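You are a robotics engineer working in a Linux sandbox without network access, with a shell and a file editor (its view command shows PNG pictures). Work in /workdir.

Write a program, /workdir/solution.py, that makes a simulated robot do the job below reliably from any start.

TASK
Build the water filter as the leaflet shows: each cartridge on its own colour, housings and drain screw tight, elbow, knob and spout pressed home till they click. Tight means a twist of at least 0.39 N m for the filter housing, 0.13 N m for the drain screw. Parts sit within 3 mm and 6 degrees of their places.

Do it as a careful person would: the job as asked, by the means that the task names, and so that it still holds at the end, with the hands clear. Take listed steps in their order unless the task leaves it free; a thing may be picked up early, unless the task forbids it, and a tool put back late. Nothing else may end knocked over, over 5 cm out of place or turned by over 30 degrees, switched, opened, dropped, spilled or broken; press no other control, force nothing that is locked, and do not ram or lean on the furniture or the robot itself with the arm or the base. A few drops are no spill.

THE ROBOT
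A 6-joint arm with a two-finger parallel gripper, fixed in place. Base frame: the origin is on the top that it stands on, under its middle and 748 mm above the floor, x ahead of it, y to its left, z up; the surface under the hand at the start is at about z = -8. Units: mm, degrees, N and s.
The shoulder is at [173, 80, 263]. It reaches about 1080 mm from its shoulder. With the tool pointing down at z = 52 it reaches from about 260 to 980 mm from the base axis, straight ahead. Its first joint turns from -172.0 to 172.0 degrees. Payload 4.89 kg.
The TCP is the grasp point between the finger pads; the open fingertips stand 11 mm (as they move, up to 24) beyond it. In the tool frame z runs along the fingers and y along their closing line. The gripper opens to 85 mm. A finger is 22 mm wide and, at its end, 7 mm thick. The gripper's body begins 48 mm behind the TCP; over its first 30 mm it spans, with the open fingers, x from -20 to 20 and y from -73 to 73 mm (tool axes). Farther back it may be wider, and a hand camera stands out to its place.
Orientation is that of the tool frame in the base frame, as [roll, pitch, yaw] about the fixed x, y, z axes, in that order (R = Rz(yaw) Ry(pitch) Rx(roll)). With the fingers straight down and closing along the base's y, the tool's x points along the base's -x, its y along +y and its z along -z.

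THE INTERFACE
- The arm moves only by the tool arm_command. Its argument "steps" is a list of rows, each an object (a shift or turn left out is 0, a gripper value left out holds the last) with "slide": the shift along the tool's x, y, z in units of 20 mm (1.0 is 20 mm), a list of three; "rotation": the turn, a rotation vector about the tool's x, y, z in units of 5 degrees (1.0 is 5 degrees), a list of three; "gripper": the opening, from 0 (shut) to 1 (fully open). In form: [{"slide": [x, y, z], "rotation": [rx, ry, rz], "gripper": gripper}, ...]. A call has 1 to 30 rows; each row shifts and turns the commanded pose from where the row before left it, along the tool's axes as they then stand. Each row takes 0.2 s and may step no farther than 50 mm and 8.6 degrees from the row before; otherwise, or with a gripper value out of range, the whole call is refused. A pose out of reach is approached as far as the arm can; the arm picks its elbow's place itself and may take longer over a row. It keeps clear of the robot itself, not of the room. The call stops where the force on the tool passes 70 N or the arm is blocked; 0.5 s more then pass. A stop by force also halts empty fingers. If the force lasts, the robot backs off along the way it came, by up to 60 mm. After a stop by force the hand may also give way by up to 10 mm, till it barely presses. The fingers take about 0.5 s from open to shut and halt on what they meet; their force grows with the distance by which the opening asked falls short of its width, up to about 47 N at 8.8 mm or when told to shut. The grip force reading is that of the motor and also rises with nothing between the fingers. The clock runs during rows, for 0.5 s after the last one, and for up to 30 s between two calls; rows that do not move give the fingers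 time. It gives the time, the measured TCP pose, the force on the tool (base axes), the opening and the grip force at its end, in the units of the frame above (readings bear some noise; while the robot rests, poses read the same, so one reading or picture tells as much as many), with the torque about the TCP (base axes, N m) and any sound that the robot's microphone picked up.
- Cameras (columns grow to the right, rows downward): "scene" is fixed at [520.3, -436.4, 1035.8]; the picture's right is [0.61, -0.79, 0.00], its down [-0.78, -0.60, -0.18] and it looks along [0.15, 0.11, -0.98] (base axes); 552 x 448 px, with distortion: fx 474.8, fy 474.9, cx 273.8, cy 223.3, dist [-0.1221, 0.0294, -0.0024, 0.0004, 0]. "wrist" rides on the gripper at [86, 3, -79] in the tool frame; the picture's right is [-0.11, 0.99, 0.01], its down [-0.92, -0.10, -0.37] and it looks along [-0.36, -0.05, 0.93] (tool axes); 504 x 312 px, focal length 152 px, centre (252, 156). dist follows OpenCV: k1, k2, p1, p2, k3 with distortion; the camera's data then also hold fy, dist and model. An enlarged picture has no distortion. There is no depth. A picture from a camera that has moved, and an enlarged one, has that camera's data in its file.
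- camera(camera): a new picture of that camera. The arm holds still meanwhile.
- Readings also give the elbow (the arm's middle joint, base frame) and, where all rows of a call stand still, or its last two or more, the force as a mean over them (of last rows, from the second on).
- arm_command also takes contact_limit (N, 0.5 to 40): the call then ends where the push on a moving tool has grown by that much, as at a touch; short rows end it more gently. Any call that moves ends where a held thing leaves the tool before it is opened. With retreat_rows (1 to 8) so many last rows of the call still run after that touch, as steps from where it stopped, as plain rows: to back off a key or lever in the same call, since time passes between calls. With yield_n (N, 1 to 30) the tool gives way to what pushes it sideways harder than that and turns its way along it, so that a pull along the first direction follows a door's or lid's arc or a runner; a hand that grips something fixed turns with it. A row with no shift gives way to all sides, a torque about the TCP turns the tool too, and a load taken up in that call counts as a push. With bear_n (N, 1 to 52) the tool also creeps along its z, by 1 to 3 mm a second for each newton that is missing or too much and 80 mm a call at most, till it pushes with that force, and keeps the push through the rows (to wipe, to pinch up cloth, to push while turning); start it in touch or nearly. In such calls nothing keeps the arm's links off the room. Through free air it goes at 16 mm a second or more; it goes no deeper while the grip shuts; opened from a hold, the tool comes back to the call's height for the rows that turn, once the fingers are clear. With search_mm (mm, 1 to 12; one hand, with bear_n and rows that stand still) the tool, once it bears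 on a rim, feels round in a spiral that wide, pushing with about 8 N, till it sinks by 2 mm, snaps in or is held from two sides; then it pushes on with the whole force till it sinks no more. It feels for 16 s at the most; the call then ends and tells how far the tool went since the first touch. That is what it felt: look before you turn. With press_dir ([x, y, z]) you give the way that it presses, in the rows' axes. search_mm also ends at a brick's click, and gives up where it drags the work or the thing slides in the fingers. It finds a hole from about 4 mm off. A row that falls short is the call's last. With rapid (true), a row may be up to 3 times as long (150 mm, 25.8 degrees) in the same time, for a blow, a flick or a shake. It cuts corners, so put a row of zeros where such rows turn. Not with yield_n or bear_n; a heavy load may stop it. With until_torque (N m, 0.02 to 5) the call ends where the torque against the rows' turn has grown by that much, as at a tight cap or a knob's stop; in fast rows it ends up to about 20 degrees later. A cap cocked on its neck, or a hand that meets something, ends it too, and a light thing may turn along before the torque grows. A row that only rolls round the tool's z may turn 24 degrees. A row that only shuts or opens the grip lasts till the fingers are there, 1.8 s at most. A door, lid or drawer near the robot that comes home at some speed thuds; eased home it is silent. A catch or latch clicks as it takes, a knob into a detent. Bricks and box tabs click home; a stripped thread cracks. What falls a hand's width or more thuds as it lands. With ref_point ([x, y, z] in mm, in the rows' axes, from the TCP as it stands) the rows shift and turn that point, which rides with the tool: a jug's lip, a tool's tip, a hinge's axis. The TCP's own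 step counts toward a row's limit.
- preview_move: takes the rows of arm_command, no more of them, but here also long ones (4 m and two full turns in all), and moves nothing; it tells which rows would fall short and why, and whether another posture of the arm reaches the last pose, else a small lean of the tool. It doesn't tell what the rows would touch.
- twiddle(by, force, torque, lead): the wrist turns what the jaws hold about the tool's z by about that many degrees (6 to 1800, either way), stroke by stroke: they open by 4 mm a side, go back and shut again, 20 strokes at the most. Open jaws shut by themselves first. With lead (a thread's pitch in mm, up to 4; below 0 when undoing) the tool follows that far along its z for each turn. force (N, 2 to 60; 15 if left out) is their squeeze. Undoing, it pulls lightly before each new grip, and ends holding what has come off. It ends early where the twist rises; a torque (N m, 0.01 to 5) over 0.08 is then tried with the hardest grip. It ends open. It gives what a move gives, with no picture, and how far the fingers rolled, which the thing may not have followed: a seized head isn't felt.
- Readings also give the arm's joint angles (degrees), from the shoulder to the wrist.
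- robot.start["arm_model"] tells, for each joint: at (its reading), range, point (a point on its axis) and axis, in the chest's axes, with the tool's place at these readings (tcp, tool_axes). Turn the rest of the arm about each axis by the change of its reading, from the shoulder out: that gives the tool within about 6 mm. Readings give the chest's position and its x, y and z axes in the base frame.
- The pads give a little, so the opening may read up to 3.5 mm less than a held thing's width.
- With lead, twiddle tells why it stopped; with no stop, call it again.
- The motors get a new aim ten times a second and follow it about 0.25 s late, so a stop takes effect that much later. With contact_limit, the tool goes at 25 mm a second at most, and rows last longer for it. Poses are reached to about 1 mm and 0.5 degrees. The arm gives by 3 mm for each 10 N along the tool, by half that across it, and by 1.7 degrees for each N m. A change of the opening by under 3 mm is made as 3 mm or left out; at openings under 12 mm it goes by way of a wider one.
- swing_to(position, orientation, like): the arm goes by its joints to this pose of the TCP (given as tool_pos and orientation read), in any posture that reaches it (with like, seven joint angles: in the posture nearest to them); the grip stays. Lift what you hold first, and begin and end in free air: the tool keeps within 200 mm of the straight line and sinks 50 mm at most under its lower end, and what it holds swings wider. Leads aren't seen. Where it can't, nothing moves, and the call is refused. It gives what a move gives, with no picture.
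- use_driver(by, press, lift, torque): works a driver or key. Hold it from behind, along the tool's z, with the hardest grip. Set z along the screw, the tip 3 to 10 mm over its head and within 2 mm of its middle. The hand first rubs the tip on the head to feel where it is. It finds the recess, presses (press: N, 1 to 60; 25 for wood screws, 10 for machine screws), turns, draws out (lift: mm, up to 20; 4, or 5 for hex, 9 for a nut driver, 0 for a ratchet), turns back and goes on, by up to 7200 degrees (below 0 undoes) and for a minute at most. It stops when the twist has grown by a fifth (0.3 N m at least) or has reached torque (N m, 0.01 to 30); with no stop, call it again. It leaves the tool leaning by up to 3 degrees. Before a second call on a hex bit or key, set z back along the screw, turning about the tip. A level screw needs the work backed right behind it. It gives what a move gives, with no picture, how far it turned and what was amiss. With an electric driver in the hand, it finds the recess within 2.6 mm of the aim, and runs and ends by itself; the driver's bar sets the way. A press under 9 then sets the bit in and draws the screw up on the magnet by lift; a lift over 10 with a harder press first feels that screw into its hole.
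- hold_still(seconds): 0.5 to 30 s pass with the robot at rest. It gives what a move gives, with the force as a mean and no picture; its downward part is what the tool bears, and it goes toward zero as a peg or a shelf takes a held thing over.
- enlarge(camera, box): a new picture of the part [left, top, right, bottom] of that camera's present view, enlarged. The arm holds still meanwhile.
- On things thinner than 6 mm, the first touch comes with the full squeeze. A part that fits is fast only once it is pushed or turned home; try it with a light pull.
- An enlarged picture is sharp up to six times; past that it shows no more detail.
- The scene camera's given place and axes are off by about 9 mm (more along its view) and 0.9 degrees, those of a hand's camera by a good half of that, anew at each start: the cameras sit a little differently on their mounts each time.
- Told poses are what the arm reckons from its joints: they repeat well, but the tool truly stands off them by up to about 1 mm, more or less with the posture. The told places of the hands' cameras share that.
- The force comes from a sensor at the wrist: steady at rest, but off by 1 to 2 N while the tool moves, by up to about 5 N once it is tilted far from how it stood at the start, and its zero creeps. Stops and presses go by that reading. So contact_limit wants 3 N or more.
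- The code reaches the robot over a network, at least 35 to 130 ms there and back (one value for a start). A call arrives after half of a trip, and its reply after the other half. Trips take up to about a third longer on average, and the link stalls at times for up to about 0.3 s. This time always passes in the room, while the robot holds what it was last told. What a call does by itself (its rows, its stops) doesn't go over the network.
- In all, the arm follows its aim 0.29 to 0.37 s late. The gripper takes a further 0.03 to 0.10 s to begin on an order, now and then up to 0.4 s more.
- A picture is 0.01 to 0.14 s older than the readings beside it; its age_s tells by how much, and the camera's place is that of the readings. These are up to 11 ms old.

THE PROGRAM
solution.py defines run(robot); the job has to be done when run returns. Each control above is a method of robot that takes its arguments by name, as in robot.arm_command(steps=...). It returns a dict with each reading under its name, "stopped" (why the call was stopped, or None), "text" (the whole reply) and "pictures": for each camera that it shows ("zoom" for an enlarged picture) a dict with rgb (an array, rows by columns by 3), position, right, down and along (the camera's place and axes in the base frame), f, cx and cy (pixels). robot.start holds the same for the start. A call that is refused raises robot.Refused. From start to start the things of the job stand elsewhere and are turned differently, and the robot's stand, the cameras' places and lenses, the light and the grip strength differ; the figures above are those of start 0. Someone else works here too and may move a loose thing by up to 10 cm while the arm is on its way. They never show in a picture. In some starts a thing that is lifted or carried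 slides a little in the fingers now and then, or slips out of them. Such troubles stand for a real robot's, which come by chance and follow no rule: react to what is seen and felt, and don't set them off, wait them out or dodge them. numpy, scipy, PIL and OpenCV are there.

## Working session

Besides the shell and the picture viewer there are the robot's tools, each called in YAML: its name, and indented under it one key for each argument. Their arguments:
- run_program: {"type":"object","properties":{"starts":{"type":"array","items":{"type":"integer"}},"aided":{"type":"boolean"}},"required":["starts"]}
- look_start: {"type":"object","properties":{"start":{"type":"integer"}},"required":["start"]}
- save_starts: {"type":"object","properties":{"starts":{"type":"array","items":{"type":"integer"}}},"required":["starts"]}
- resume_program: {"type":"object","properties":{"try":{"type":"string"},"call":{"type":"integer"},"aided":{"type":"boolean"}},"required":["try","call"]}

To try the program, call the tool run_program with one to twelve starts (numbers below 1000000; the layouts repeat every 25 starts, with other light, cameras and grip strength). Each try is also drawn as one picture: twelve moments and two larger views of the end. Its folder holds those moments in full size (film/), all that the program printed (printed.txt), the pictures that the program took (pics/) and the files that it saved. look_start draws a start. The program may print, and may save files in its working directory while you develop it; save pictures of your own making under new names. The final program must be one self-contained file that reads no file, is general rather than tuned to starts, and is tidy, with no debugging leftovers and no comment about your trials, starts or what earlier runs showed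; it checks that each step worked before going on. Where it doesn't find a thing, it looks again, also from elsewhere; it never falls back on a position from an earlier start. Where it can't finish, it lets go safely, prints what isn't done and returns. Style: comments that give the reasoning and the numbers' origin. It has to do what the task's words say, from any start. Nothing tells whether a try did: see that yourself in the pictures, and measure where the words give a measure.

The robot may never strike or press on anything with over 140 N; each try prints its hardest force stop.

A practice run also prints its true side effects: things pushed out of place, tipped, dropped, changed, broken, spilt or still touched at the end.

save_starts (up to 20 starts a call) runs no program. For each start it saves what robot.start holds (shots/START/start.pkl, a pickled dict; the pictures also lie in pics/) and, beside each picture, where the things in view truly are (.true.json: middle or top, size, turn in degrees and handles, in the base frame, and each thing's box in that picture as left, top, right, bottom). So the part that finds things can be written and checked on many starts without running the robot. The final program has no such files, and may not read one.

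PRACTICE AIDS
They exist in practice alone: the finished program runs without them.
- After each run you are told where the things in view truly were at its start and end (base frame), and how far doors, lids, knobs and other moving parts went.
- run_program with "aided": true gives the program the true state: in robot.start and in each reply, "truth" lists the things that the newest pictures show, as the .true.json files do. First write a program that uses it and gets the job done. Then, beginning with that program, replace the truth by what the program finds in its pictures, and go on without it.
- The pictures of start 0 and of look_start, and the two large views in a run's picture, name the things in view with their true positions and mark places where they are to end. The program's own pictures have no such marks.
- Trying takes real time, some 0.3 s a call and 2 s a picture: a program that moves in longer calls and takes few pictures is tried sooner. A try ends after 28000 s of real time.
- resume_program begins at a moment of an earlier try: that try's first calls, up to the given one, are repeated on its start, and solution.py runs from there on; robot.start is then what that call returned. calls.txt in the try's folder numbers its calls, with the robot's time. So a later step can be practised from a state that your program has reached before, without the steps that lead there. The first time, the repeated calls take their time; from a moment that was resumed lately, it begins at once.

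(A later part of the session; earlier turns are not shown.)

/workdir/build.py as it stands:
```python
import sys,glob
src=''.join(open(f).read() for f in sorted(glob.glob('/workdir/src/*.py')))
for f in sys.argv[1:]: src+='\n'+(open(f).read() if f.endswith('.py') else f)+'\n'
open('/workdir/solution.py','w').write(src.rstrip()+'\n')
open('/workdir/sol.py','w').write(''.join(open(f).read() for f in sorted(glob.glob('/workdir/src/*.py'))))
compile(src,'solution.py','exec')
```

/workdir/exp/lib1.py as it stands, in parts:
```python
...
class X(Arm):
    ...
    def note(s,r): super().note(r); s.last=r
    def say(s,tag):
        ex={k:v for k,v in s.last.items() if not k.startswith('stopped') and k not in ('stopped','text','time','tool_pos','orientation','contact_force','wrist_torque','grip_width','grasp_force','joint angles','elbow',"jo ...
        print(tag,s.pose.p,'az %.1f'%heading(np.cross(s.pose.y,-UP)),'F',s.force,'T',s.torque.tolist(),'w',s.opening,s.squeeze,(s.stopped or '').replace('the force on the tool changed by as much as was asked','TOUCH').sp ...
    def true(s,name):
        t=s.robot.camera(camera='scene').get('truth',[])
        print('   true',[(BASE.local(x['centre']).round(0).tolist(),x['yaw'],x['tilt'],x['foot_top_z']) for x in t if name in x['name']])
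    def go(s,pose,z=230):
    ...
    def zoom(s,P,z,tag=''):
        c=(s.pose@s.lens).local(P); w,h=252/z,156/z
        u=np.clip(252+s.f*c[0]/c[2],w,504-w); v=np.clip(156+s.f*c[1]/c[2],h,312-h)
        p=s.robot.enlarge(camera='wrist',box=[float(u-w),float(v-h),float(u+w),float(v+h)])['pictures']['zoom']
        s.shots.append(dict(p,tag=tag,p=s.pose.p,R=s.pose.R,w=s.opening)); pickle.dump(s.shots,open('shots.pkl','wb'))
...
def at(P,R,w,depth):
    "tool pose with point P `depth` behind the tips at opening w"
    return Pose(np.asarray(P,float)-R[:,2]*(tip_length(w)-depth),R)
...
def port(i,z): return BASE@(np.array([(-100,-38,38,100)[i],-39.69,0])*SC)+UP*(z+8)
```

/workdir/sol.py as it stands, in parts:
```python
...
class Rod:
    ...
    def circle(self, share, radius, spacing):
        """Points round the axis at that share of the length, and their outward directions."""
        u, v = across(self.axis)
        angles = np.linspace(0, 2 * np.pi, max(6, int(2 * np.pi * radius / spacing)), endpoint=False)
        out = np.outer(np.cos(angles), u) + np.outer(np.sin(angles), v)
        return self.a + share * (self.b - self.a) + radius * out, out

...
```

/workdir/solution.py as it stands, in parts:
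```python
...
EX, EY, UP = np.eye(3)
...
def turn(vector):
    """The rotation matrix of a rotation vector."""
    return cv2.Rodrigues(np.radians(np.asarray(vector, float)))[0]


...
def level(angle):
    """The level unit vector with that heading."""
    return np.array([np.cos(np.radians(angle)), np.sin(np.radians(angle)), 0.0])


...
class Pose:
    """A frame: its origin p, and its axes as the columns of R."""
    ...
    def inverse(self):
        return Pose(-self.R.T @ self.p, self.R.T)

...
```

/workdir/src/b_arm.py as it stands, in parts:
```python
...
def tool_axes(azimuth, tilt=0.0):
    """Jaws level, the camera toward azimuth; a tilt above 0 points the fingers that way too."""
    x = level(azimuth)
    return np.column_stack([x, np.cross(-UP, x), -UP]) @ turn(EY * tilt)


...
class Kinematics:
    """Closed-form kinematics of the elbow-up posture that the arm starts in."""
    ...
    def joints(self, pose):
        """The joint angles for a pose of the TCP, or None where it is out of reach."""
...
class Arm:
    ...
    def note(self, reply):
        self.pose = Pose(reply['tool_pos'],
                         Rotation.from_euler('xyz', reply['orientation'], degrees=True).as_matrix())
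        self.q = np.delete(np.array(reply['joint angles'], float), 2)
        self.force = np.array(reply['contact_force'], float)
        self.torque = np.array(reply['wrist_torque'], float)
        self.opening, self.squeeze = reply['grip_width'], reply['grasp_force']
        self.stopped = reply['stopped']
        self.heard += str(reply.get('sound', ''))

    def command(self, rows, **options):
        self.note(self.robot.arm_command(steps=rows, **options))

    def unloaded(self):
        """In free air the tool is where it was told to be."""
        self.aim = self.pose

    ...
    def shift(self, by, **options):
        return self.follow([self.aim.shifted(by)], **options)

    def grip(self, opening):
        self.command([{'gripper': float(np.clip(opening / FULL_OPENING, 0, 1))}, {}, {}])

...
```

```bash
cd /workdir && cat exp/lib1.py exp/e8.py exp/v0.py exp/c2.py exp/m1.py exp/m2.py; ls runs; cat last.sh
```

```text
import pickle
np.set_printoptions(precision=1,suppress=True,linewidth=200)
class X(Arm):
    def __init__(s,robot):
        if 'arm_model' not in robot.start:
            robot.start.update(robot.arm_command(steps=[{}])); robot.start['arm_model']={'range': [[-170.0, 170.0], [-95.0, 112.0], [0.0, 0.0], [2.0, 164.0], [-66.0, 273.0], [-170.0, 170.0], [-175.0, 175.0]], 'point': [[60.0, 0.0, 0.0], [172.5, 79.9, 0.0], [172.5, 79.9, 0.0], [106.4, -53.2, 419.2], [304.8, -332.6, 228.9], [408.4, -259.0, 228.9], [466.3, -340.5, 128.9]], 'axis': [[0.0, 0.0, 1.0], [0.8152, 0.5791, 0.0], [0.0, 0.0, 0.0], [0.8152, 0.5791, 0.0], [-0.8152, -0.5791, 0.0], [-0.5791, 0.8152, 0.0001], [0.0002, 0.0002, -1.0]], 'tcp': [466.3, -340.5, -13.2]}
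        super().__init__(robot); s.shots=[]
        w=robot.camera(camera='wrist')['pictures']['wrist']; s.f=w['f']
        s.lens=s.pose.inverse()@Pose(w['position'],np.column_stack([w['right'],w['down'],w['along']]))
    def note(s,r): super().note(r); s.last=r
    def say(s,tag):
        ex={k:v for k,v in s.last.items() if not k.startswith('stopped') and k not in ('stopped','text','time','tool_pos','orientation','contact_force','wrist_torque','grip_width','grasp_force','joint angles','elbow',"joints allow a turn about the tool's z of",'chest position','chest axes','truth','pictures','mean force')}
        print(tag,s.pose.p,'az %.1f'%heading(np.cross(s.pose.y,-UP)),'F',s.force,'T',s.torque.tolist(),'w',s.opening,s.squeeze,(s.stopped or '').replace('the force on the tool changed by as much as was asked','TOUCH').split('; the commanded')[0][:150],ex or '')
    def true(s,name):
        t=s.robot.camera(camera='scene').get('truth',[])
        print('   true',[(BASE.local(x['centre']).round(0).tolist(),x['yaw'],x['tilt'],x['foot_top_z']) for x in t if name in x['name']])
    def go(s,pose,z=230):
        s.unloaded(); K=s.kinematics
        def up(p):
            o=p.shifted(UP*max(0,z-p.p[2]))
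            while K.joints(o) is None and o.p[2]>p.p[2]: o=o.shifted(-UP*5)
            return o
        a,b=up(s.pose),up(pose); qa,qb=K.joints(a),K.joints(pose if K.joints(b) is None else b)
        if qa is None: qa=s.q
        n=int(np.abs(qa-qb).max()/6)+2
        s.follow([a]+[K.chain(q)[1] for q in np.linspace(qa,qb,n)[1:]]+[pose])
        if s.stopped or dist(s.pose.p,pose.p)>2: s.say('GO FAILED')
    def zoom(s,P,z,tag=''):
        c=(s.pose@s.lens).local(P); w,h=252/z,156/z
        u=np.clip(252+s.f*c[0]/c[2],w,504-w); v=np.clip(156+s.f*c[1]/c[2],h,312-h)
        p=s.robot.enlarge(camera='wrist',box=[float(u-w),float(v-h),float(u+w),float(v+h)])['pictures']['zoom']
        s.shots.append(dict(p,tag=tag,p=s.pose.p,R=s.pose.R,w=s.opening)); pickle.dump(s.shots,open('shots.pkl','wb'))
    def szoom(s,P,z):
        if not hasattr(s,'sc'): s.sc=s.robot.camera(camera='scene')['pictures']['scene']
        w=s.sc; c=np.column_stack([w['right'],w['down'],w['along']]).T@(np.asarray(P,float)-w['position'])
        x,y=c[:2]/c[2]; r2=x*x+y*y; d=w.get('dist',[0,0]); k=1+d[0]*r2+d[1]*r2*r2
        H,W=w['rgb'].shape[:2]
        u=w['cx']+w['f']*x*k; v=w['cy']+w['f']*y*k; a,b=W/2/z,H/2/z
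        u=np.clip(u,a,W-a); v=np.clip(v,b,H-b)
        s.robot.enlarge(camera='scene',box=[float(u-a),float(v-b),float(u+a),float(v+b)])
def at(P,R,w,depth):
    "tool pose with point P `depth` behind the tips at opening w"
    return Pose(np.asarray(P,float)-R[:,2]*(tip_length(w)-depth),R)
BASE=Pose([731.42,-354.14,-8],turn(UP*-42.96)); SC=1.18
def boss(i,z): return BASE@(np.array([(i-1)*76,23.73,0])*SC)+UP*(z+8)
def port(i,z): return BASE@(np.array([(-100,-38,38,100)[i],-39.69,0])*SC)+UP*(z+8)
def press(a,n=14):
    for k in range(n):
        a.heard=''; a.shift(-UP*2); a.say('  press')
        if a.heard or a.force[2]>55: break
def run(robot):
    a=X(robot)
    R=tool_axes(227); a.grip(45); a.go(at([491.7,-466.3,19],R,23,12),120); a.grip(0); a.say('screw'); a.shift(UP*80); a.zoom(a.pose@[0,0,25],4)
    a.go(at(port(1,37+27+5),tool_axes(290),23,12),120); a.zoom(a.pose@[0,0,30],4); a.shift(-UP*18,step=2,contact_limit=4); a.say('down')
    for k in range(5):
        a.command([{'rotation':[0,0,3]}]*18,bear_n=4,until_torque=0.2); a.say('turn'); a.true('screw')
        if a.stopped: break
        a.grip(34); a.command([{'rotation':[0,0,-4.5]}]*12); a.grip(0)
    a.grip(45); a.unloaded(); a.shift(UP*40); a.true('screw')
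    a.go(at([592.9,-672.3,23],tool_axes(150),27,14),120); a.grip(0); a.say('knob'); a.shift(UP*80); a.zoom(a.pose@[0,0,25],4)
    a.go(at(port(2,37+31+5),R,27,14),120); a.zoom(a.pose@[0,0,30],4); a.shift(-UP*20,step=2,contact_limit=4); a.say('down'); a.true('knob')
    press(a); a.true('knob'); a.follow([a.pose]); a.grip(50); a.shift(UP*40); a.true('knob')
    # elbow: stem toward heading 15, outlet toward -75
    G=np.array([666-9.0,-592-1.5,1.2]); R=tool_axes(15,58); print(a.kinematics.joints(at(G,R,34,4)))
    g=at(G+UP*3.5,R,34,3); a.go(g.shifted(UP*10),120); a.follow([g],step=3,contact_limit=4); a.say('at'); a.zoom(G,4); a.grip(0); a.say('elbow'); 
    part=Pose([666+17,-592+13.8,1.2],np.column_stack([level(-75),np.cross(level(195),level(-75)),level(195)])); hold=a.pose.inverse()@part
    a.shift(UP*80); a.zoom(a.pose@[0,0,25],4)
    goal=Pose(port(0,42),turn(UP*(180-42.96))); a.go(goal@hold.inverse(),150); a.zoom(a.pose@[0,0,30],3); a.true('elbow')
    a.shift(-UP*20,step=2,contact_limit=4); a.say('down'); a.true('elbow')
    press(a); a.true('elbow'); a.zoom(a.pose@[0,0,30],3); a.follow([a.pose]); a.grip(50); a.shift(UP*40); a.true('elbow')
    # spout
    foot=np.array([889,-566,-4.])+110.5*level(53); part=Pose(foot,turn(UP*8)@turn(EY*4))
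    a.go(Pose(foot+[-90,150,170],tool_axes(120,-35))); a.zoom(part@[25,0,75],1.6)
    a.go(Pose(foot+[-110,-140,170],tool_axes(232,-35))); a.zoom(part@[25,0,75],1.6)
    g=at(part@[6,0,132],tool_axes(188,-40),10,14); print(a.kinematics.joints(g)); a.grip(35); a.go(g); a.zoom(part@[25,0,75],1.2); a.grip(0); a.say('spout'); hold=a.pose.inverse()@part
    a.shift(part.z*30,step=5); a.say('lift'); a.true('spout')
    goal=Pose(port(3,42),turn(UP*(-90-42.96))); a.go(goal@hold.inverse(),280); a.zoom(goal.p,3); a.true('spout')
    a.shift(-UP*20,step=2,contact_limit=4); a.say('down'); a.true('spout')
    if (a.pose@hold).p[2]>35: a.command([{}]*3,bear_n=8,search_mm=4,press_dir=(a.pose.R.T@-UP).tolist()); a.say('search'); a.unloaded()
    press(a); a.true('spout'); a.zoom(goal.p,3); a.follow([a.pose]); a.grip(40); a.shift(UP*60); a.true('spout'); a.true('base')
    a.go(Pose(port(3,150)+level(-43)*100,tool_axes(-43,-30))); a.zoom(port(3,100),1.3)
    a.go(Pose(port(3,150)+level(160)*100,tool_axes(160,-30))); a.zoom(port(3,100),1.3)
import numpy as np, cv2, pickle
from scipy.spatial.transform import Rotation as Rot
from scipy.optimize import least_squares
np.set_printoptions(precision=2,suppress=True,linewidth=200)
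def rz(d): return Rot.from_euler('z',d,degrees=True).as_matrix()
class Shot:
    def __init__(s,pic,fix=np.zeros(6)):
        s.pic=pic; s.rgb=pic['rgb']; s.f=pic['f']; s.c=np.array([pic['cx'],pic['cy']])-0.5
        s.C0=np.array(pic['position'],float); s.A0=Rot.from_matrix(np.column_stack([pic['right'],pic['down'],pic['along']])).as_matrix()
        s.img=cv2.GaussianBlur(s.rgb.astype(np.float32),(0,0),0.7); s.set(fix)
    def set(s,fix):
        s.C=s.C0+s.A0@fix[:3]; s.A=s.A0@Rot.from_rotvec(np.radians(fix[3:6])).as_matrix(); s.k=1+(fix[6]/100 if len(fix)>6 else 0)
    def proj(s,P):
        c=(P-s.C)@s.A; return s.c+s.k*s.f*c[...,:2]/c[...,2:]
    def ray(s,uv):
        d=s.A@np.append((np.array(uv)-s.c)/s.f/s.k,1); return d/np.linalg.norm(d)
    def at(s,uv):
        uv=uv.astype(np.float32); return cv2.remap(s.img,uv[...,0],uv[...,1],cv2.INTER_CUBIC)
    def ortho(s,O,X,Y,w,h,res):
        u,v=np.meshgrid(np.arange(-w,w,res),np.arange(h,-h,-res))
        uv=s.proj(O+u[...,None]*X+v[...,None]*Y).astype(np.float32)
        return cv2.remap(s.rgb,uv[...,0],uv[...,1],cv2.INTER_CUBIC)
def edges(s,P,T,reach):
    uv=s.proj(P); t=s.proj(P+0.1*T)-uv; t/=np.linalg.norm(t,axis=1)[:,None]; n=np.c_[t[:,1],-t[:,0]]
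    px=s.f/np.mean((P-s.C)@s.A[:,2]); r=max(1.5,reach*px)
    o=np.arange(-np.ceil(r)-1,np.ceil(r)+1.01,0.5)
    pr=s.at(uv[:,None]+o[None,:,None]*n[:,None])
    g=np.linalg.norm(pr[:,2:]-pr[:,:-2],axis=2); oo=o[1:-1]
    pk=(g[:,1:-1]>=g[:,2:])&(g[:,1:-1]>g[:,:-2])
    sc=g[:,1:-1]*pk*np.exp(-0.5*(oo[1:-1]/r*1.5)**2); k=sc.argmax(1)+1; i=np.arange(len(k))
    a,b,c=g[i,k-1],g[i,k],g[i,k+1]
    d=oo[k]+0.5*0.5*(a-c)/np.minimum(a-2*b+c,-1e-6)
    ok=(sc.max(1)>6)&(uv>4).all(1)&(uv[:,0]<s.rgb.shape[1]-5)&(uv[:,1]<s.rgb.shape[0]-5)
    return uv+d[:,None]*n,n,ok,px
def grid(im,w,h,res,step=10):
    im=np.ascontiguousarray(im[...,::-1])
    for x in np.arange(-(w//step)*step,w,step):
        u=int(round((x+w)/res)); im[::4,u]=(0,255,0); cv2.putText(im,'%d'%x,(u+1,10),0,0.35,(0,255,255),1)
    for y in np.arange(-(h//step)*step+step,h,step):
        v=int(round((h-y)/res)); im[v,::4]=(0,255,0); cv2.putText(im,'%d'%y,(0,v-1),0,0.35,(0,255,255),1)
    return im
import sys; sys.path+=['.','exp']
from v0 import *; from montage import montage
S=[Shot(p) for p in pickle.load(open('runs/005_start0/shots.pkl','rb'))][:36]
a=np.linspace(0,2*np.pi,40,endpoint=False); U=np.c_[np.cos(a),np.sin(a),0*a]; V=np.c_[-np.sin(a),np.cos(a),0*a]
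names='x y yaw bx zd ro ri px1 px2 py zp rp'.split()
g0=np.array([732,-354,-43,89,36,20,11.5,117,44,-75,36,11.])
def circles(g):
    x,y,yaw,bx,zd,ro,ri,p1,p2,py,zp,rp=g; R=rz(yaw); by=28
    L=[(0,by,zd,ro),(0,by,zd,ri),(bx,by,zd,ro),(bx,by,zd,ri)]+[(p,by+py,zp,rp) for p in(-p1,-p2,p2,p1)]
    P=np.concatenate([np.array(c[:3])+c[3]*U for c in L]); T=np.concatenate([V]*len(L))
    return P@R.T+[x,y,0],T@R.T
x=np.r_[np.zeros(7),g0]
def shift(s,P,T):
    best=(0,None)
    N=np.cross(T,[0,0,1])
    for dx in np.arange(-7,7.1,.7):
        for dy in np.arange(-7,7.1,.7):
            Q=P+[dx,dy,0]; pr=s.at(s.proj(np.stack([Q+0.8*N,Q-0.8*N])))
            sc=np.minimum(np.linalg.norm(pr[0]-pr[1],axis=1),40).sum()
            if sc>best[0]: best=(sc,Q)
    return best[1]
for it,reach in enumerate((1.5,1.5,1,0.8,0.8)):
    P,T=circles(x[7:]); M=[]
    for s in S:
        s.set(x[:7]); M.append(edges(s,shift(s,P,T) if it==0 else P,T,reach))
    def res(x,split=False):
        P,T=circles(x[7:]); out=[]
        for s,(m,n,ok,px) in zip(S,M):
            s.set(x[:7]); out.append((((s.proj(P)-m)*n).sum(1)/px)[ok])
        return out if split else np.concatenate(out)
    x=least_squares(res,x,loss='cauchy',f_scale=1 if it==0 else 0.3).x
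    print(np.median(abs(res(x))),x[:7],dict(zip(names,x[7:].round(2).tolist())))
print([round(float(np.median(abs(r))),2) for r in res(x,True)])
P,T=circles(x[7:])
for s,(m,n,ok,px) in zip(S,M):
    d=least_squares(lambda d:(((s.proj(P+[d[0],d[1],0])-m)*n).sum(1)/px)[ok],[0,0],loss='cauchy',f_scale=0.2)
    print(d.x,round(float(np.median(abs(d.fun))),2),end=' ; ')
np.save('tmp/fix0.npy',x)
import sys; sys.path+=['.','exp','src']
from v0 import *; from montage import montage
from a_geometry import *
def draw(s,shape,pose,size=None,out=420):
    P,T=shape.outline(pose.local(s.C),1.2); uv=s.proj(pose@P)
    c=(uv.min(0)+uv.max(0))/2; h=(uv.max(0)-uv.min(0)).max()*0.62; k=out/2/h
    M=np.array([[k,0,out/2-k*c[0]],[0,k,out/2-k*c[1]]])
    im=cv2.warpAffine(s.rgb[...,::-1],M,(out,out),flags=cv2.INTER_CUBIC)
    im=(255*(im/255.)**0.7).astype(np.uint8)
    for p in uv*k+M[:,2]: cv2.circle(im,tuple(np.round(p).astype(int).tolist()),0,(0,255,0),-1)
    return im
def measure(S,make,g0,fixed=(),reaches=(3,2,1.5,1,0.7,0.7)):
    names=[k for k in g0 if k not in fixed]; x=np.array([g0[k] for k in names],float); x0=x.copy()
    G=lambda x:make(**dict(g0,**dict(zip(names,x))))
    for reach in reaches:
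        shape,pose=G(x); M=[]
        def pts(shape,pose,s,base):
            out=[]
            for r,b in zip(shape.rods,base.rods):
                for (P,T),(Pb,Tb) in zip(r.lines(eye0[id(s)],1.),b.lines(eye0[id(s)],1.)):
                    if len(P)!=len(Pb): P,T=Pb,Tb
                    out.append((P,T))
            return [np.concatenate(c) for c in zip(*out)]
        eye0={id(s):pose.local(s.C) for s in S}; J=[];E=[]
        D=[G(x+1e-4*np.eye(len(x))[i]) for i in range(len(x))]
        for s in S:
            P,T=pts(shape,pose,s,shape); v=shape.in_sight(P,eye0[id(s)])
            m,n,ok,px=edges(s,pose@P,T@pose.R.T,reach); ok&=v
            f=lambda sh,po:(((s.proj(po@pts(sh,po,s,shape)[0])-m)*n).sum(1)/px)[ok]
            e=f(shape,pose); E.append(e); J.append(np.array([(f(*d)-e)/1e-4 for d in D]).T)
        J=np.concatenate(J);E=np.concatenate(E); d=0*x
        for _ in range(8):
            w=1/(1+((E+J@d)/(reach/3))**2); d=-np.linalg.solve(J.T@(J*w[:,None])+0.3*np.eye(len(x)),J.T@(w*E)+0.3*(x-x0))
        x=x+d
    print('inl %.2f'%np.mean(abs(E)<0.4),dict(zip(names,x.round(2).tolist())))
    return G(x)
def lying(x,y,z,yaw,pitch=0,roll=0): return Pose([x,y,z],turn(UP*yaw)@turn(EY*(90-pitch))@turn(UP*roll))
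import sys; sys.path+=['.','exp','src']
from m1 import *
fix=np.load('tmp/fix0.npy')[:7]; k=1.18
S=[Shot(p,fix) for p in pickle.load(open('runs/005_start0/shots.pkl','rb'))]
B=Pose([731.42,-354.14,-8],turn(UP*-42.96)); ims=[]
def go(name,idx,show,make,g,**kw):
    print(name,end=' '); sh,po=measure([S[i] for i in idx],make,g,**kw); ims.extend(draw(S[i],sh,po) for i in show)
go('boss',[33,16,17,13,14,28,29],[33],lambda z0,z1,r,b,r2,b2,z2:(Shape([Rod(z0,z1,r,bore=b),Rod(z0,z2,r2,bore=b2)],k),B@Pose([0,28,0])),dict(z0=26,z1=42.5,r=22,b=19.5,r2=10,b2=7,z2=37.2),reaches=(2,1,.7,.7))
go('port',[34,16,13,28],[34],lambda z0,z1,r,b,z2:(Shape([Rod(z0,z2,r,bore=b,rims=(0,)),Rod(z2-.01,z2,b+.01,bore=b,rims=(1,)),Rod(z2,z1,r,bore=r-.01,rims=(1,))],k),B@Pose([-44.81,28-74.83,0])),dict(z0=26,z1=38,r=9.5,b=5,z2=36.5),reaches=(2,1,.7,.7))
go('ring',[36,37,38],[37],lambda x,y,z,r,b,h:(Shape([Rod(0,h,r,bore=b)],k),Pose([x,y,z])),dict(x=577,y=-432,z=4.5,r=26,b=22.5,h=4.5))
go('screw',[39,40,41],[40],lambda x,y,z0,z1,r:(Shape([Rod(z0,z1,r)],k),Pose([x,y,-8])),dict(x=491,y=-467,z0=10,z1=23,r=10))
go('knob',[42,43,44],[43],lambda x,y,z0,z1,r:(Shape([Rod(z0,z1,r)],k),Pose([x,y,-8])),dict(x=593,y=-673,z0=12,z1=26,r=11.5))
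go('white',[54,55,56],[55],lambda x,y,h,r,b:(Shape([Rod(0,h,r,bore=b)],k),Pose([x,y,-8])),dict(x=529,y=-32,h=81.5,r=17.8,b=7))
go('black',[57,58,59],[58],lambda x,y,h,r,b:(Shape([Rod(0,h,r,bore=b)],k),Pose([x,y,-8])),dict(x=466,y=-232,h=81.5,r=17.8,b=7))
H=lambda x,y,z,yaw,pitch,c,r,n0,n1,rn:(Shape([Rod(0,c,r,bore=r-2),Rod(n0,n1,rn)],k),lying(x,y,z,yaw,pitch))
p=np.array([594,-202,22])-65*level(-141)
go('housing',[48,49,50],[48,50],H,dict(x=p[0],y=p[1],z=22,yaw=-141,pitch=0,c=11,r=25.4,n0=97,n1=110,rn=16),reaches=(8,6,4,3,2,1,1))
p=np.array([360,-251,22])-65*level(0)
go('housing2',[51,52,53],[51,53],H,dict(x=p[0],y=p[1],z=22,yaw=0,pitch=0,c=11,r=25.4,n0=97,n1=110,rn=16),reaches=(8,6,4,3,2,1,1))
go('tube',[62,65,68,71],[68],lambda x,y,z,r,b:(Shape([Rod(12,95,r,bore=b,rims=(1,))],k),Pose([x,y,z])),dict(x=900,y=-621,z=-4,r=6,b=3.5))
montage(ims,4,'tmp/m1.png')
montage([grid(S[45].ortho(np.array([666,-592,1.]),EX,EY,35,35,0.15),35,35,0.15,10)]+[grid(S[i].ortho(np.array([889,-566,10.]),level(53),level(143),160,80,0.5),160,80,0.5,20) for i in (60,66)]+[grid(S[i].ortho(np.array([984,-475,70.]),level(8),UP,60,90,0.35),60,90,0.35,10) for i in (64,67,70)],3,'tmp/m2.png')
003_start0
004_start0
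005_start0
006_start0
007_start0
008_start0
009_start0
010_start0
011_start0
#!/bin/bash
# montage of the zooms of the newest run
d=$(ls -d /workdir/runs/* | tail -1); echo $d; python3 /workdir/montage.py /workdir/tmp/m1.png ${1:-4} ${2:-0.8} $d/pics/*zoom*.png; [ -n "$3" ] && cut -c1-400 $d/printed.txt | head -$3
exit 0
```

```bash
cd /workdir && cat exp/e5.py exp/e6.py exp/e7.py; tail -30 runs/011_start0/calls.txt; ls runs/011_start0
```

```text
def run(robot):
    a=X(robot)
    for i,(P,w) in enumerate((([530.3,-346.5,3],59.5),([577.6,-431.4,3],58),([634.3,-505.5,3],55))):
        R=tool_axes(123); a.grip(72); a.go(at(P,R,60,0),130); a.grip(w); a.say('ring'); a.shift(UP*30); a.zoom(a.pose@[0,0,17],2.5)
        a.go(at(boss(i,45),tool_axes(137),60,0),90); a.zoom(a.pose@[0,0,17],2.5)
        a.shift(-UP*25,step=3,contact_limit=5); a.say('down'); a.grip(72); a.shift(UP*60); a.zoom(boss(i,30),3); a.true('ring')
    for i,P in enumerate(([856.5,-678.6,92],[900.9,-620.6,92],[945.5,-562.6,92])):
        R=tool_axes(150,-48); a.grip(40); g=at(P,R,14,13); print(a.kinematics.joints(g)); a.go(g); a.zoom(P,2.5); a.grip(0); a.say('tube'); a.shift(UP*40,step=5); a.say('lift')
        a.go(at(boss(i,36+96+8),tool_axes(190,-48),14,13),260); a.zoom(boss(i,60),1.5)
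        a.shift(-UP*28,step=3,contact_limit=5); a.say('down')
        a.command([{}]*5,bear_n=15,search_mm=4,press_dir=(a.pose.R.T@-UP).tolist()); a.say('search')
        a.grip(40); a.say('open'); a.unloaded(); a.shift(UP*50); a.true('tube')
    for i,P in enumerate(([528.6,-31.1,88],[465.7,-232.1,88],[671,-160,88])):
        R=tool_axes(150); a.grip(65); a.go(at(P,R,42,25)); a.grip(0); a.say('cart'); a.shift(UP*40); a.rest(); a.say('lift'); a.zoom(a.pose@[0,0,40],2)
        a.go(at(boss(i,136+96+10),tool_axes(137),42,25),260); a.zoom(boss(i,140),3)
        a.shift(-UP*112,step=5,contact_limit=5); a.say('down')
        a.command([{}]*5,bear_n=15,search_mm=4); a.say('search')
        a.grip(65); a.unloaded(); a.shift(UP*50); a.true('cartr')
    a.szoom(boss(1,50),3)
def run(robot):
    a=X(robot)
    for i,(P,d,w) in enumerate((([530.3,-346.5,9.6],2.5,0),([577.6,-431.4,9.6],4,0),([634.3,-505.5,9.6],4,4))):
        R=tool_axes(123); y=R[:,1]; a.grip(18); g=at(np.array(P)+y*28,R,5,d); a.go(g.shifted(UP*15),130); a.follow([g],step=5); a.say('at'); a.grip(w); a.rest(); a.say('ring'); a.shift(UP*30,step=10); a.zoom(a.pose@[0,-28,22],2.5)
        R=tool_axes(137); y=R[:,1]
        a.go(at(boss(i,42+5.3+6)+y*28,R,5,d),90); a.zoom(a.pose@[0,-28,22],2.5)
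        a.shift(-UP*15,step=2,contact_limit=4); a.say('down'); a.zoom(a.pose@[0,-28,22],2.5); a.grip(14); a.shift(UP*40); a.zoom(boss(i,30),3); a.true('ring')
def run(robot):
    a=X(robot)
    for i,(P,d,w) in enumerate((([530.3,-346.5,9.6],4.5,0),([577.6,-431.4,9.6],5.5,0),([634.3,-505.5,9.6],7,0))):
        R=tool_axes(123); y=R[:,1]; a.grip(18); g=at(np.array(P)+y*28,R,5,d); a.go(g.shifted(UP*15),130); a.follow([g],step=5); a.grip(w); a.shift(UP*30,step=10)
        R=tool_axes(137); y=R[:,1]
        a.go(at(boss(i,42+6)+y*28,R,5,0),90)
        a.shift(-UP*15,step=2,contact_limit=4); a.grip(14); a.shift(UP*20); a.grip(55); a.true('ring')
        a.follow([at(boss(i,52),R,55,0)]); a.shift(-UP*30,step=3,contact_limit=6); a.say('tamp'); a.shift(UP*40); a.zoom(boss(i,30),3); a.true('ring')
    for i,P in enumerate(([856.5,-678.6,92],[900.9,-620.6,92],[945.5,-562.6,92])):
        R=tool_axes(150,-48); a.grip(40); g=at(P,R,14,13); a.go(g); a.grip(0); a.shift(UP*40,step=5)
        a.go(at(boss(i,36+96+8),tool_axes(190,-48),14,13),260)
        a.shift(-UP*28,step=3,contact_limit=10); a.say('down')
        if a.pose.p[2]>129: a.command([{}]*5,bear_n=15,search_mm=4,press_dir=(a.pose.R.T@-UP).tolist()); a.say('search')
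        a.grip(40); a.unloaded(); a.shift(UP*50)
    for i,P in enumerate(([528.6,-31.1,88],[465.7,-232.1,88],[671,-160,88])):
        R=tool_axes(150); a.grip(65); a.go(at(P,R,42,25)); a.grip(0); a.shift(UP*40)
        a.go(at(boss(i,136+96+10),tool_axes(137),42,25),260)
        a.shift(-UP*112,step=5,contact_limit=6); a.say('down')
        a.grip(65); a.unloaded(); a.shift(UP*50)
    a.true('cartr'); a.true('base')
    for i,(C,h) in enumerate((([645.1,-160.7,21.5],-141.4),([294.7,-249,21.5],-1.3),(np.array([807,-218,21.5])-65*level(110),110))):
        tilt=(45,45,30)[i]
        part=Pose(C,turn(UP*h)@turn(EY*90)); g=at(part@[0,0,85],tool_axes(h+180,tilt),60,14); print(a.kinematics.joints(g))
        a.grip(80); a.go(g); a.grip(0); a.say('grip'); hold=a.pose.inverse()@part; a.shift(UP*120,step=20); a.rest(); a.say('lift'); a.zoom(a.pose@(hold@[0,0,50]),1.5)
        S=part@[0,0,65]; S[2]=-8
        if i==2: S=np.array([594,-202,-8.])
        a.go(at(S+UP*(85+10),tool_axes(190,tilt-90),60,14),250); a.zoom(a.pose@(hold@[0,0,50]),1.5)
        a.shift(-UP*20,step=2,contact_limit=4); a.say('stand'); a.grip(85); a.shift(-a.pose.z*70,step=20); a.true('housing')
        a.go(at(S+UP*130,tool_axes(137),39,13)); a.grip(0); a.say('nut'); a.shift(UP*30,step=10)
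        a.go(at(boss(i,140+130+10),tool_axes(290),39,13),290); a.zoom(boss(i,140),2)
        a.shift(-UP*130,step=5,contact_limit=6); a.say('down')
        if i==0:
            for k in range(3): a.note(robot.twiddle(by=900,force=30,torque=0.6,lead=3)); a.say('twiddle'); print(a.last['text'].split('\n')[-1]); a.true('housing')
        else:
            for k in range(4):
                a.command([{'rotation':[0,0,2]}]*27,bear_n=8,until_torque=0.55); a.say('turn'); a.true('housing')
                if a.stopped: break
                a.grip(55); a.command([{'rotation':[0,0,-4.5]}]*12); a.grip(0); a.say('regrip')
            a.grip(60)
        a.shift(UP*50); a.true('base')
    a.go(Pose([500,-200,300],tool_axes(180,-35))); a.zoom(boss(1,70),2.5)
70 117.7 s arm_command
71 117.8 s enlarge
72 124.6 s arm_command
73 127.0 s arm_command
74 127.1 s enlarge
75 127.2 s camera
76 128.9 s arm_command
77 129.1 s camera
78 130.0 s arm_command
79 131.0 s arm_command
80 131.9 s arm_command
81 132.9 s arm_command
82 133.9 s arm_command
83 134.8 s arm_command
84 135.8 s arm_command
85 136.8 s arm_command
86 137.7 s arm_command
87 138.7 s arm_command
88 139.6 s arm_command
89 140.6 s arm_command
90 141.6 s arm_command
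91 142.5 s arm_command
92 142.6 s camera
93 142.7 s enlarge
94 143.7 s arm_command
95 145.7 s arm_command
96 146.7 s arm_command
97 146.8 s camera
98 153.4 s arm_command
99 153.5 s enlarge
calls.txt
film
film.png
pics
printed.txt
shots.pkl
solution.py
```

View /workdir/start0/pics/000_scene.png

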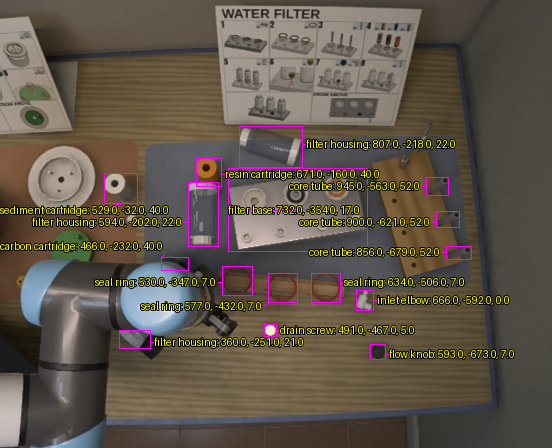

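```bash
cd /workdir && ls shots/0 shots/0/pics && cat shots/0/pics/000_scene.true.json | head -c 2500; cat > tmp/t.py <<'E'
import json,pickle,glob,numpy as np,cv2
im=np.full((1300,1300,3),255,np.uint8)
col={'ring':(0,0,200),'tube':(120,120,120),'cartridge':(0,140,255),'housing':(255,0,0),'screw':(0,200,200),'knob':(0,0,0),'elbow':(200,0,200),'spout':(0,160,0),'base':(200,200,0)}
P=lambda x,y:(int(400-y),int(1200-x))
names=set()
for s in range(25):
    st=pickle.load(open(f'shots/{s}/start.pkl','rb'))
    T={}
    for f in glob.glob(f'shots/{s}/pics/*.true.json'):
        d=json.load(open(f)); d=d if isinstance(d,list) else d.get('things',d)
        for t in d: T[(t['name'],tuple(t.get('centre',t.get('top'))))]=t
    b=[t for t in T.values() if 'base' in t['name']]
    print(s,st['tool_pos'],st['orientation'],len(T),b[0]['centre'] if b else None,b[0]['yaw'] if b else None,b[0]['size'] if b else None)
    for (n,c),t in T.items():
        names.add(n)
        k=[v for kk,v in col.items() if kk in n]
        cv2.circle(im,P(*c[:2]),6 if k else 10,k[0] if k else (180,180,255),-1 if k else 1)
for r in range(200,1300,200): cv2.circle(im,P(0,0),r,(200,200,200),1)
cv2.line(im,P(0,0),P(1200,0),(200,200,200))
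print(names)
cv2.imwrite('tmp/m1.png',cv2.resize(im,None,fx=.7,fy=.7,interpolation=cv2.INTER_AREA))
E
python3 tmp/t.py
```

```text
shots/0:
pics
start.pkl

shots/0/pics:
000_scene.json
000_scene.png
000_scene.true.json
000_wrist.json
000_wrist.png
000_wrist.true.json
{"time_s": 0.0, "things": [{"name": "filter base", "centre": [732.0, -354.0, 17.0], "size": [283.0, 141.0, 50.0], "yaw": -43.0, "tilt": 0, "foot_top_z": [-8.0, 42.0], "box": [228, 168, 367, 251]}, {"name": "seal ring", "centre": [530.0, -347.0, 7.0], "size": [61.0, 61.0, 5.0], "yaw": 141.0, "tilt": 0, "foot_top_z": [4.0, 10.0], "box": [222, 266, 252, 295]}, {"name": "core tube", "centre": [856.0, -679.0, 52.0], "size": [14.0, 14.0, 112.0], "yaw": -34.0, "tilt": 0, "foot_top_z": [-4.0, 108.0], "box": [446, 246, 471, 259]}, {"name": "sediment cartridge", "centre": [529.0, -32.0, 40.0], "size": [42.0, 42.0, 96.0], "yaw": -97.0, "tilt": 0, "foot_top_z": [-8.0, 88.0], "box": [104, 173, 137, 203]}, {"name": "seal ring", "centre": [577.0, -432.0, 7.0], "size": [61.0, 61.0, 5.0], "yaw": 115.0, "tilt": 0, "foot_top_z": [4.0, 10.0], "box": [268, 273, 297, 302]}, {"name": "core tube", "centre": [900.0, -621.0, 52.0], "size": [14.0, 14.0, 112.0], "yaw": 95.0, "tilt": 0, "foot_top_z": [-4.0, 108.0], "box": [436, 211, 459, 227]}, {"name": "carbon cartridge", "centre": [466.0, -232.0, 40.0], "size": [42.0, 42.0, 96.0], "yaw": 50.0, "tilt": 0, "foot_top_z": [-8.0, 88.0], "box": [161, 257, 188, 270]}, {"name": "seal ring", "centre": [634.0, -506.0, 7.0], "size": [61.0, 61.0, 5.0], "yaw": 124.0, "tilt": 0, "foot_top_z": [4.0, 10.0], "box": [311, 273, 340, 302]}, {"name": "core tube", "centre": [945.0, -563.0, 52.0], "size": [14.0, 14.0, 112.0], "yaw": -8.0, "tilt": 0, "foot_top_z": [-4.0, 108.0], "box": [426, 177, 448, 195]},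 {"name": "resin cartridge", "centre": [671.0, -160.0, 40.0], "size": [42.0, 42.0, 96.0], "yaw": -80.0, "tilt": 0, "foot_top_z": [-8.0, 88.0], "box": [196, 158, 221, 186]}, {"name": "filter housing", "centre": [594.0, -202.0, 22.0], "size": [60.0, 60.0, 130.0], "yaw": -141.0, "tilt": 90, "foot_top_z": [-8.0, 51.0], "box": [188, 182, 218, 246]}, {"name": "filter housing", "centre": [360.0, -251.0, 21.0], "size": [60.0, 60.0, 130.0], "yaw": -91.0, "tilt": 90, "foot_top_z": [-9.0, 52.0], "box": [119, 330, 150, 348]}, {"name": "filter housing", "centre": [807.0, -218.0, 22.0], "size": [60.0, 60.0, 130.0], "yaw": 110.0, "tilt": 90, "foot_top_z": [-8.0, 51.0], "box": [239, 126, 302, 167]}, {"name": "inlet elbow", "centre": [666.0, -592.0, 0.0], "size": [34.0, 18.0, 40.0], "yaw": 105.0, "tilt": 90, "foot_top_z": [-11.0, 11.0], "box": [356, 290, 373, 310]}, {"name": "drain screw", "centre": [491.0, -467.0, 5.0], "size": [23.0, 23.0, 27.0], "yaw": -41.0, "tilt":0 [466.1, -340.5, 249.8] [-180.0, 0.0, 180.0] 16 [732.0, -354.0, 17.0] -43.0 [283.0, 141.0, 50.0]
1 [430.4, -121.6, 251.2] [180.0, 0.0, 180.0] 16 [727.0, -232.0, 25.0] -44.0 [289.0, 145.0, 51.0]
2 [549.5, 26.5, 306.1] [-180.0, 0.0, -180.0] 16 [689.0, -343.0, 18.0] -36.0 [285.0, 142.0, 51.0]
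3 [365.3, -392.4, 302.5] [180.0, 0.0, -179.9] 16 [689.0, -191.0, 23.0] 125.0 [286.0, 143.0, 51.0]
4 [245.1, -431.9, 290.1] [-180.0, 0.0, -180.0] 16 [629.0, -283.0, 17.0] -48.0 [281.0, 140.0, 50.0]
5 [364.9, -391.9, 285.6] [-179.9, 0.0, -179.9] 16 [661.0, -167.0, 21.0] -38.0 [263.0, 132.0, 47.0]
6 [510.3, 187.6, 309.9] [180.0, 0.0, 180.0] 16 [659.0, -181.0, 18.0] -36.0 [284.0, 142.0, 50.0]
7 [460.7, 86.6, 324.3] [180.0, 0.0, -180.0] 16 [674.0, -119.0, 18.0] 130.0 [280.0, 140.0, 50.0]
8 [604.5, 85.6, 295.0] [180.0, -0.1, -180.0] 16 [613.0, -139.0, 21.0] 158.0 [252.0, 126.0, 45.0]
9 [561.3, -270.3, 278.7] [180.0, 0.0, -180.0] 16 [636.0, -275.0, 14.0] -37.0 [259.0, 130.0, 46.0]
10 [295.6, -466.3, 311.5] [-179.9, 0.0, 180.0] 16 [666.0, -172.0, 20.0] -24.0 [252.0, 126.0, 45.0]
11 [303.4, -444.2, 278.4] [-180.0, 0.0, 180.0] 16 [754.0, -206.0, 20.0] -52.0 [290.0, 145.0, 52.0]
12 [335.7, -335.3, 344.6] [-179.9, 0.0, -179.9] 16 [664.0, -227.0, 13.0] -41.0 [251.0, 126.0, 45.0]
13 [372.0, -393.1, 266.7] [-180.0, 0.0, -179.9] 16 [685.0, -89.0, 15.0] -28.0 [273.0, 136.0, 48.0]
14 [422.7, -296.2, 281.3] [180.0, 0.0, 180.0] 16 [668.0, -236.0, 18.0] -36.0 [283.0, 141.0, 50.0]
15 [312.1, -338.3, 331.8] [-179.9, 0.0, -179.9] 16 [635.0, -273.0, 16.0] -46.0 [280.0, 140.0, 50.0]
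16 [362.4, -350.5, 318.8] [-180.0, 0.0, -179.9] 16 [746.0, -240.0, 25.0] -47.0 [284.0, 142.0, 50.0]
17 [385.8, -349.9, 302.9] [-179.9, 0.0, -179.9] 16 [597.0, -259.0, 16.0] 134.0 [251.0, 125.0, 45.0]
18 [466.1, -56.5, 252.6] [179.8, -0.1, -179.9] 16 [587.0, -109.0, 22.0] -38.0 [264.0, 132.0, 47.0]
19 [420.0, -191.0, 289.2] [179.9, 0.0, -180.0] 16 [617.0, -218.0, 15.0] -38.0 [257.0, 129.0, 46.0]
20 [314.5, -390.1, 347.3] [-179.9, 0.0, -180.0] 16 [689.0, -111.0, 21.0] -46.0 [258.0, 129.0, 46.0]
21 [460.7, 89.8, 276.7] [-180.0, 0.0, 180.0] 16 [683.0, -261.0, 14.0] -53.0 [263.0, 131.0, 47.0]
22 [469.4, -240.8, 274.7] [179.9, 0.0, 180.0] 16 [734.0, -202.0, 21.0] -38.0 [278.0, 139.0, 49.0]
23 [406.1, -489.5, 262.8] [-180.0, 0.0, 180.0] 16 [700.0, -149.0, 21.0] -35.0 [284.0, 142.0, 50.0]
24 [417.5, -164.4, 338.9] [179.8, 0.3, -180.0] 16 [672.0, -302.0, 22.0] -54.0 [278.0, 139.0, 49.0]
{'carbon cartridge', 'filter housing', 'drain screw', 'resin cartridge', 'sediment cartridge', 'core tube', 'inlet elbow', 'flow knob', 'seal ring', 'filter base'}
```

View /workdir/tmp/m1.png

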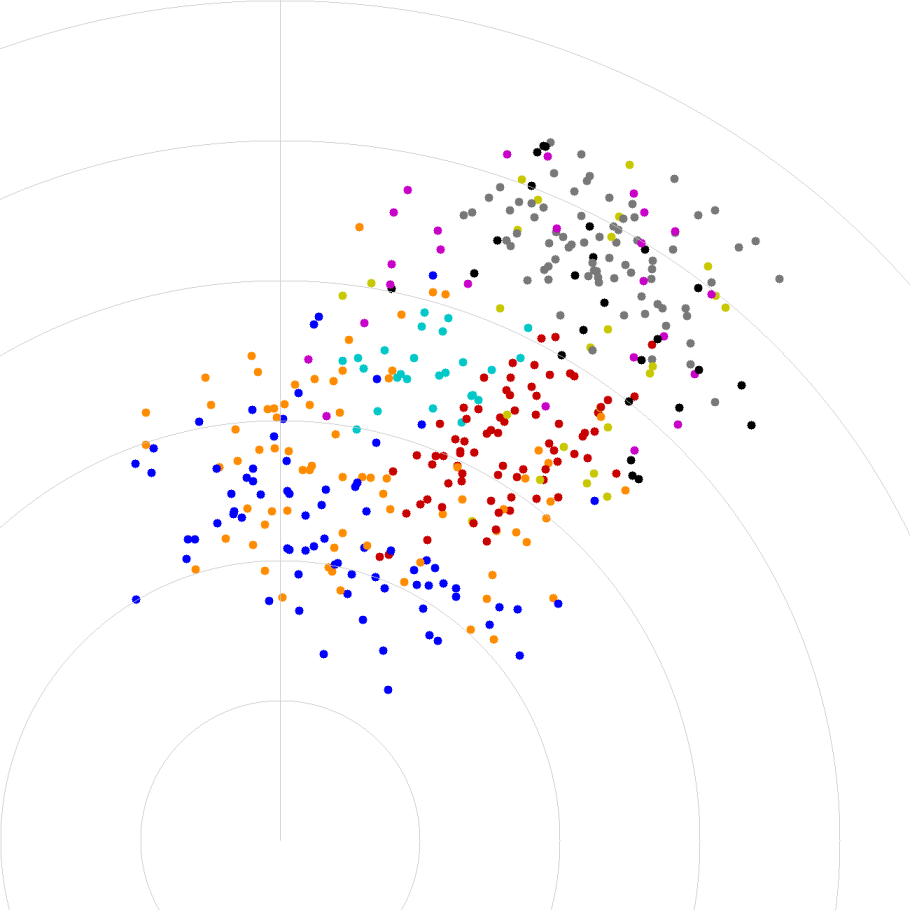

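```bash
cd /workdir && df -h . | tail -1 && sed -i "s/reply.get('sound', '')/reply.get('heard', '')/" src/b_arm.py && cat > exp/e9.py <<'E'
def down_dir(a): return (a.pose.R.T@-UP).tolist()
def run(robot):
    a=X(robot)
    foot=np.array([889,-566,-4.])+110.5*level(53); part=Pose(foot,turn(UP*8)@turn(EY*4))
    for d,az,t in (([-170,110,150],140,-35),([-170,-130,150],215,-35),([-100,-170,150],240,-30),([-120,60,260],150,-30)):
        p=Pose(foot+d,tool_axes(az,t))
        if a.kinematics.joints(p) is None: print('unreach',d); continue
        a.go(p); a.zoom(part@[25,0,75],2)
    g=at(part@[3,0,122],tool_axes(188,-48),10,14); print(a.kinematics.joints(g)); a.grip(35); a.go(g); a.zoom(part@[25,0,75],1.2); a.grip(0); a.say('spout'); hold=a.pose.inverse()@part
    a.shift(part.z*30,step=5); a.say('lift'); a.true('spout'); a.zoom(a.pose@(hold@[0,0,60]),1.5)
    goal=Pose(port(3,42),turn(UP*(-90-42.96))); print(a.kinematics.joints(goal@hold.inverse())); a.go(goal@hold.inverse(),280); a.zoom(goal.p,3); a.zoom(a.pose@(hold@[0,0,60]),1.5); a.true('spout')
    a.shift(-UP*20,step=2,contact_limit=4); a.say('down'); a.true('spout'); print((a.pose@hold).p); a.zoom(goal.p,4)
    a.command([{}]*3,bear_n=12,search_mm=5,press_dir=down_dir(a)); a.say('search'); print((a.pose@hold).p); a.zoom(goal.p,4)
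    for f in (20,35,50):
        a.command([{}]*5,bear_n=f,yield_n=4,press_dir=down_dir(a)); a.say('bear'); print((a.pose@hold).p)
        if a.heard: break
    a.true('spout'); a.zoom(goal.p,4); a.grip(40); a.unloaded(); a.shift(UP*60); a.say('off'); a.true('spout'); a.true('base'); a.heard=''
    a.go(Pose(port(3,150)+level(150)*120,tool_axes(150,-30))); a.zoom(port(3,100),1.5)
    R=tool_axes(227)
    a.grip(50); a.go(at([592.9,-672.3,23],tool_axes(150),27,14),120); a.grip(0); a.say('knob'); a.shift(UP*80); a.zoom(a.pose@[0,0,25],4)
    a.go(at(port(2,37+31+5),tool_axes(170),27,14),120); a.zoom(a.pose@[0,0,30],4); a.shift(-UP*20,step=2,contact_limit=4); a.say('down'); a.true('knob')
    for f in (5,10,20,30,40,50):
        a.command([{}]*5,bear_n=f,yield_n=2); a.say('bear')
        if a.heard: break
    a.true('knob'); a.grip(45); a.unloaded(); a.shift(UP*40); a.say('off'); a.true('knob')
    a.go(at([491.7,-466.3,19],R,23,12),120); a.grip(0); a.say('screw'); a.shift(UP*80)
    a.go(at(port(1,37+27+5),tool_axes(227),23,12),120); a.shift(-UP*18,step=2,contact_limit=4); a.say('down')
    for by in (50,50,180,900,900,900):
        a.note(robot.twiddle(by=by,force=20,torque=0.2,lead=1.5)); a.say('twiddle'); print(a.last['time'],a.last['text'].split('\n')[-1]); a.true('screw')
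    a.unloaded(); a.shift(UP*40); a.zoom(port(1,40),4); a.true('base')
E
python3 build.py exp/lib1.py exp/e9.py && python3 - <<'E'
import sys; sys.path.insert(0,'.')
from solution import *
K=Kinematics(pickle.load(open('shots/0/start.pkl','rb')))
foot=np.array([889,-566,-4.])+110.5*level(53); part=Pose(foot,turn(UP*8)@turn(EY*4))
for t in (-40,-48,-55):
  g=at(part@[3,0,122],tool_axes(188,t),10,14); hold=g.inverse()@part
  goal=Pose(port(3,42),turn(UP*(-90-42.96)))
  print(K.joints(g),K.joints(goal@hold.inverse()))
for d,az,t in (([-170,110,150],140,-35),([-170,-130,150],215,-35),([-100,-170,150],240,-30),([-120,60,260],150,-30)): print(K.joints(Pose(foot+d,tool_axes(az,t))))
E
```

```text
/dev/vda        252G  1.6G   80G   2% /
[-42.3  78.5  23.9 130.6  60.3 -42.7] [-30.6  75.   16.1  79.4 132.7 107. ]
[-43.6  77.5  31.2 143.3  54.4 -40.2] None
[-44.6  78.6  33.9 153.4  49.4 -36.9] None
[-35.6  45.5  88.8 169.3  92.5   3.6]
None
None
[-38.2  44.7  67.7 142.2  85.9  -7.1]
```

```bash
cd /workdir && sed -i 's/tool_axes(188,-48)/tool_axes(188,-40)/; s/(\[-170,-130,150\],215,-35),(\[-100,-170,150\],240,-30)/([-220,-80,150],190,-35),([-40,190,150],110,-35)/' exp/e9.py && python3 build.py exp/lib1.py exp/e9.py
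```

```text
(no output)
```

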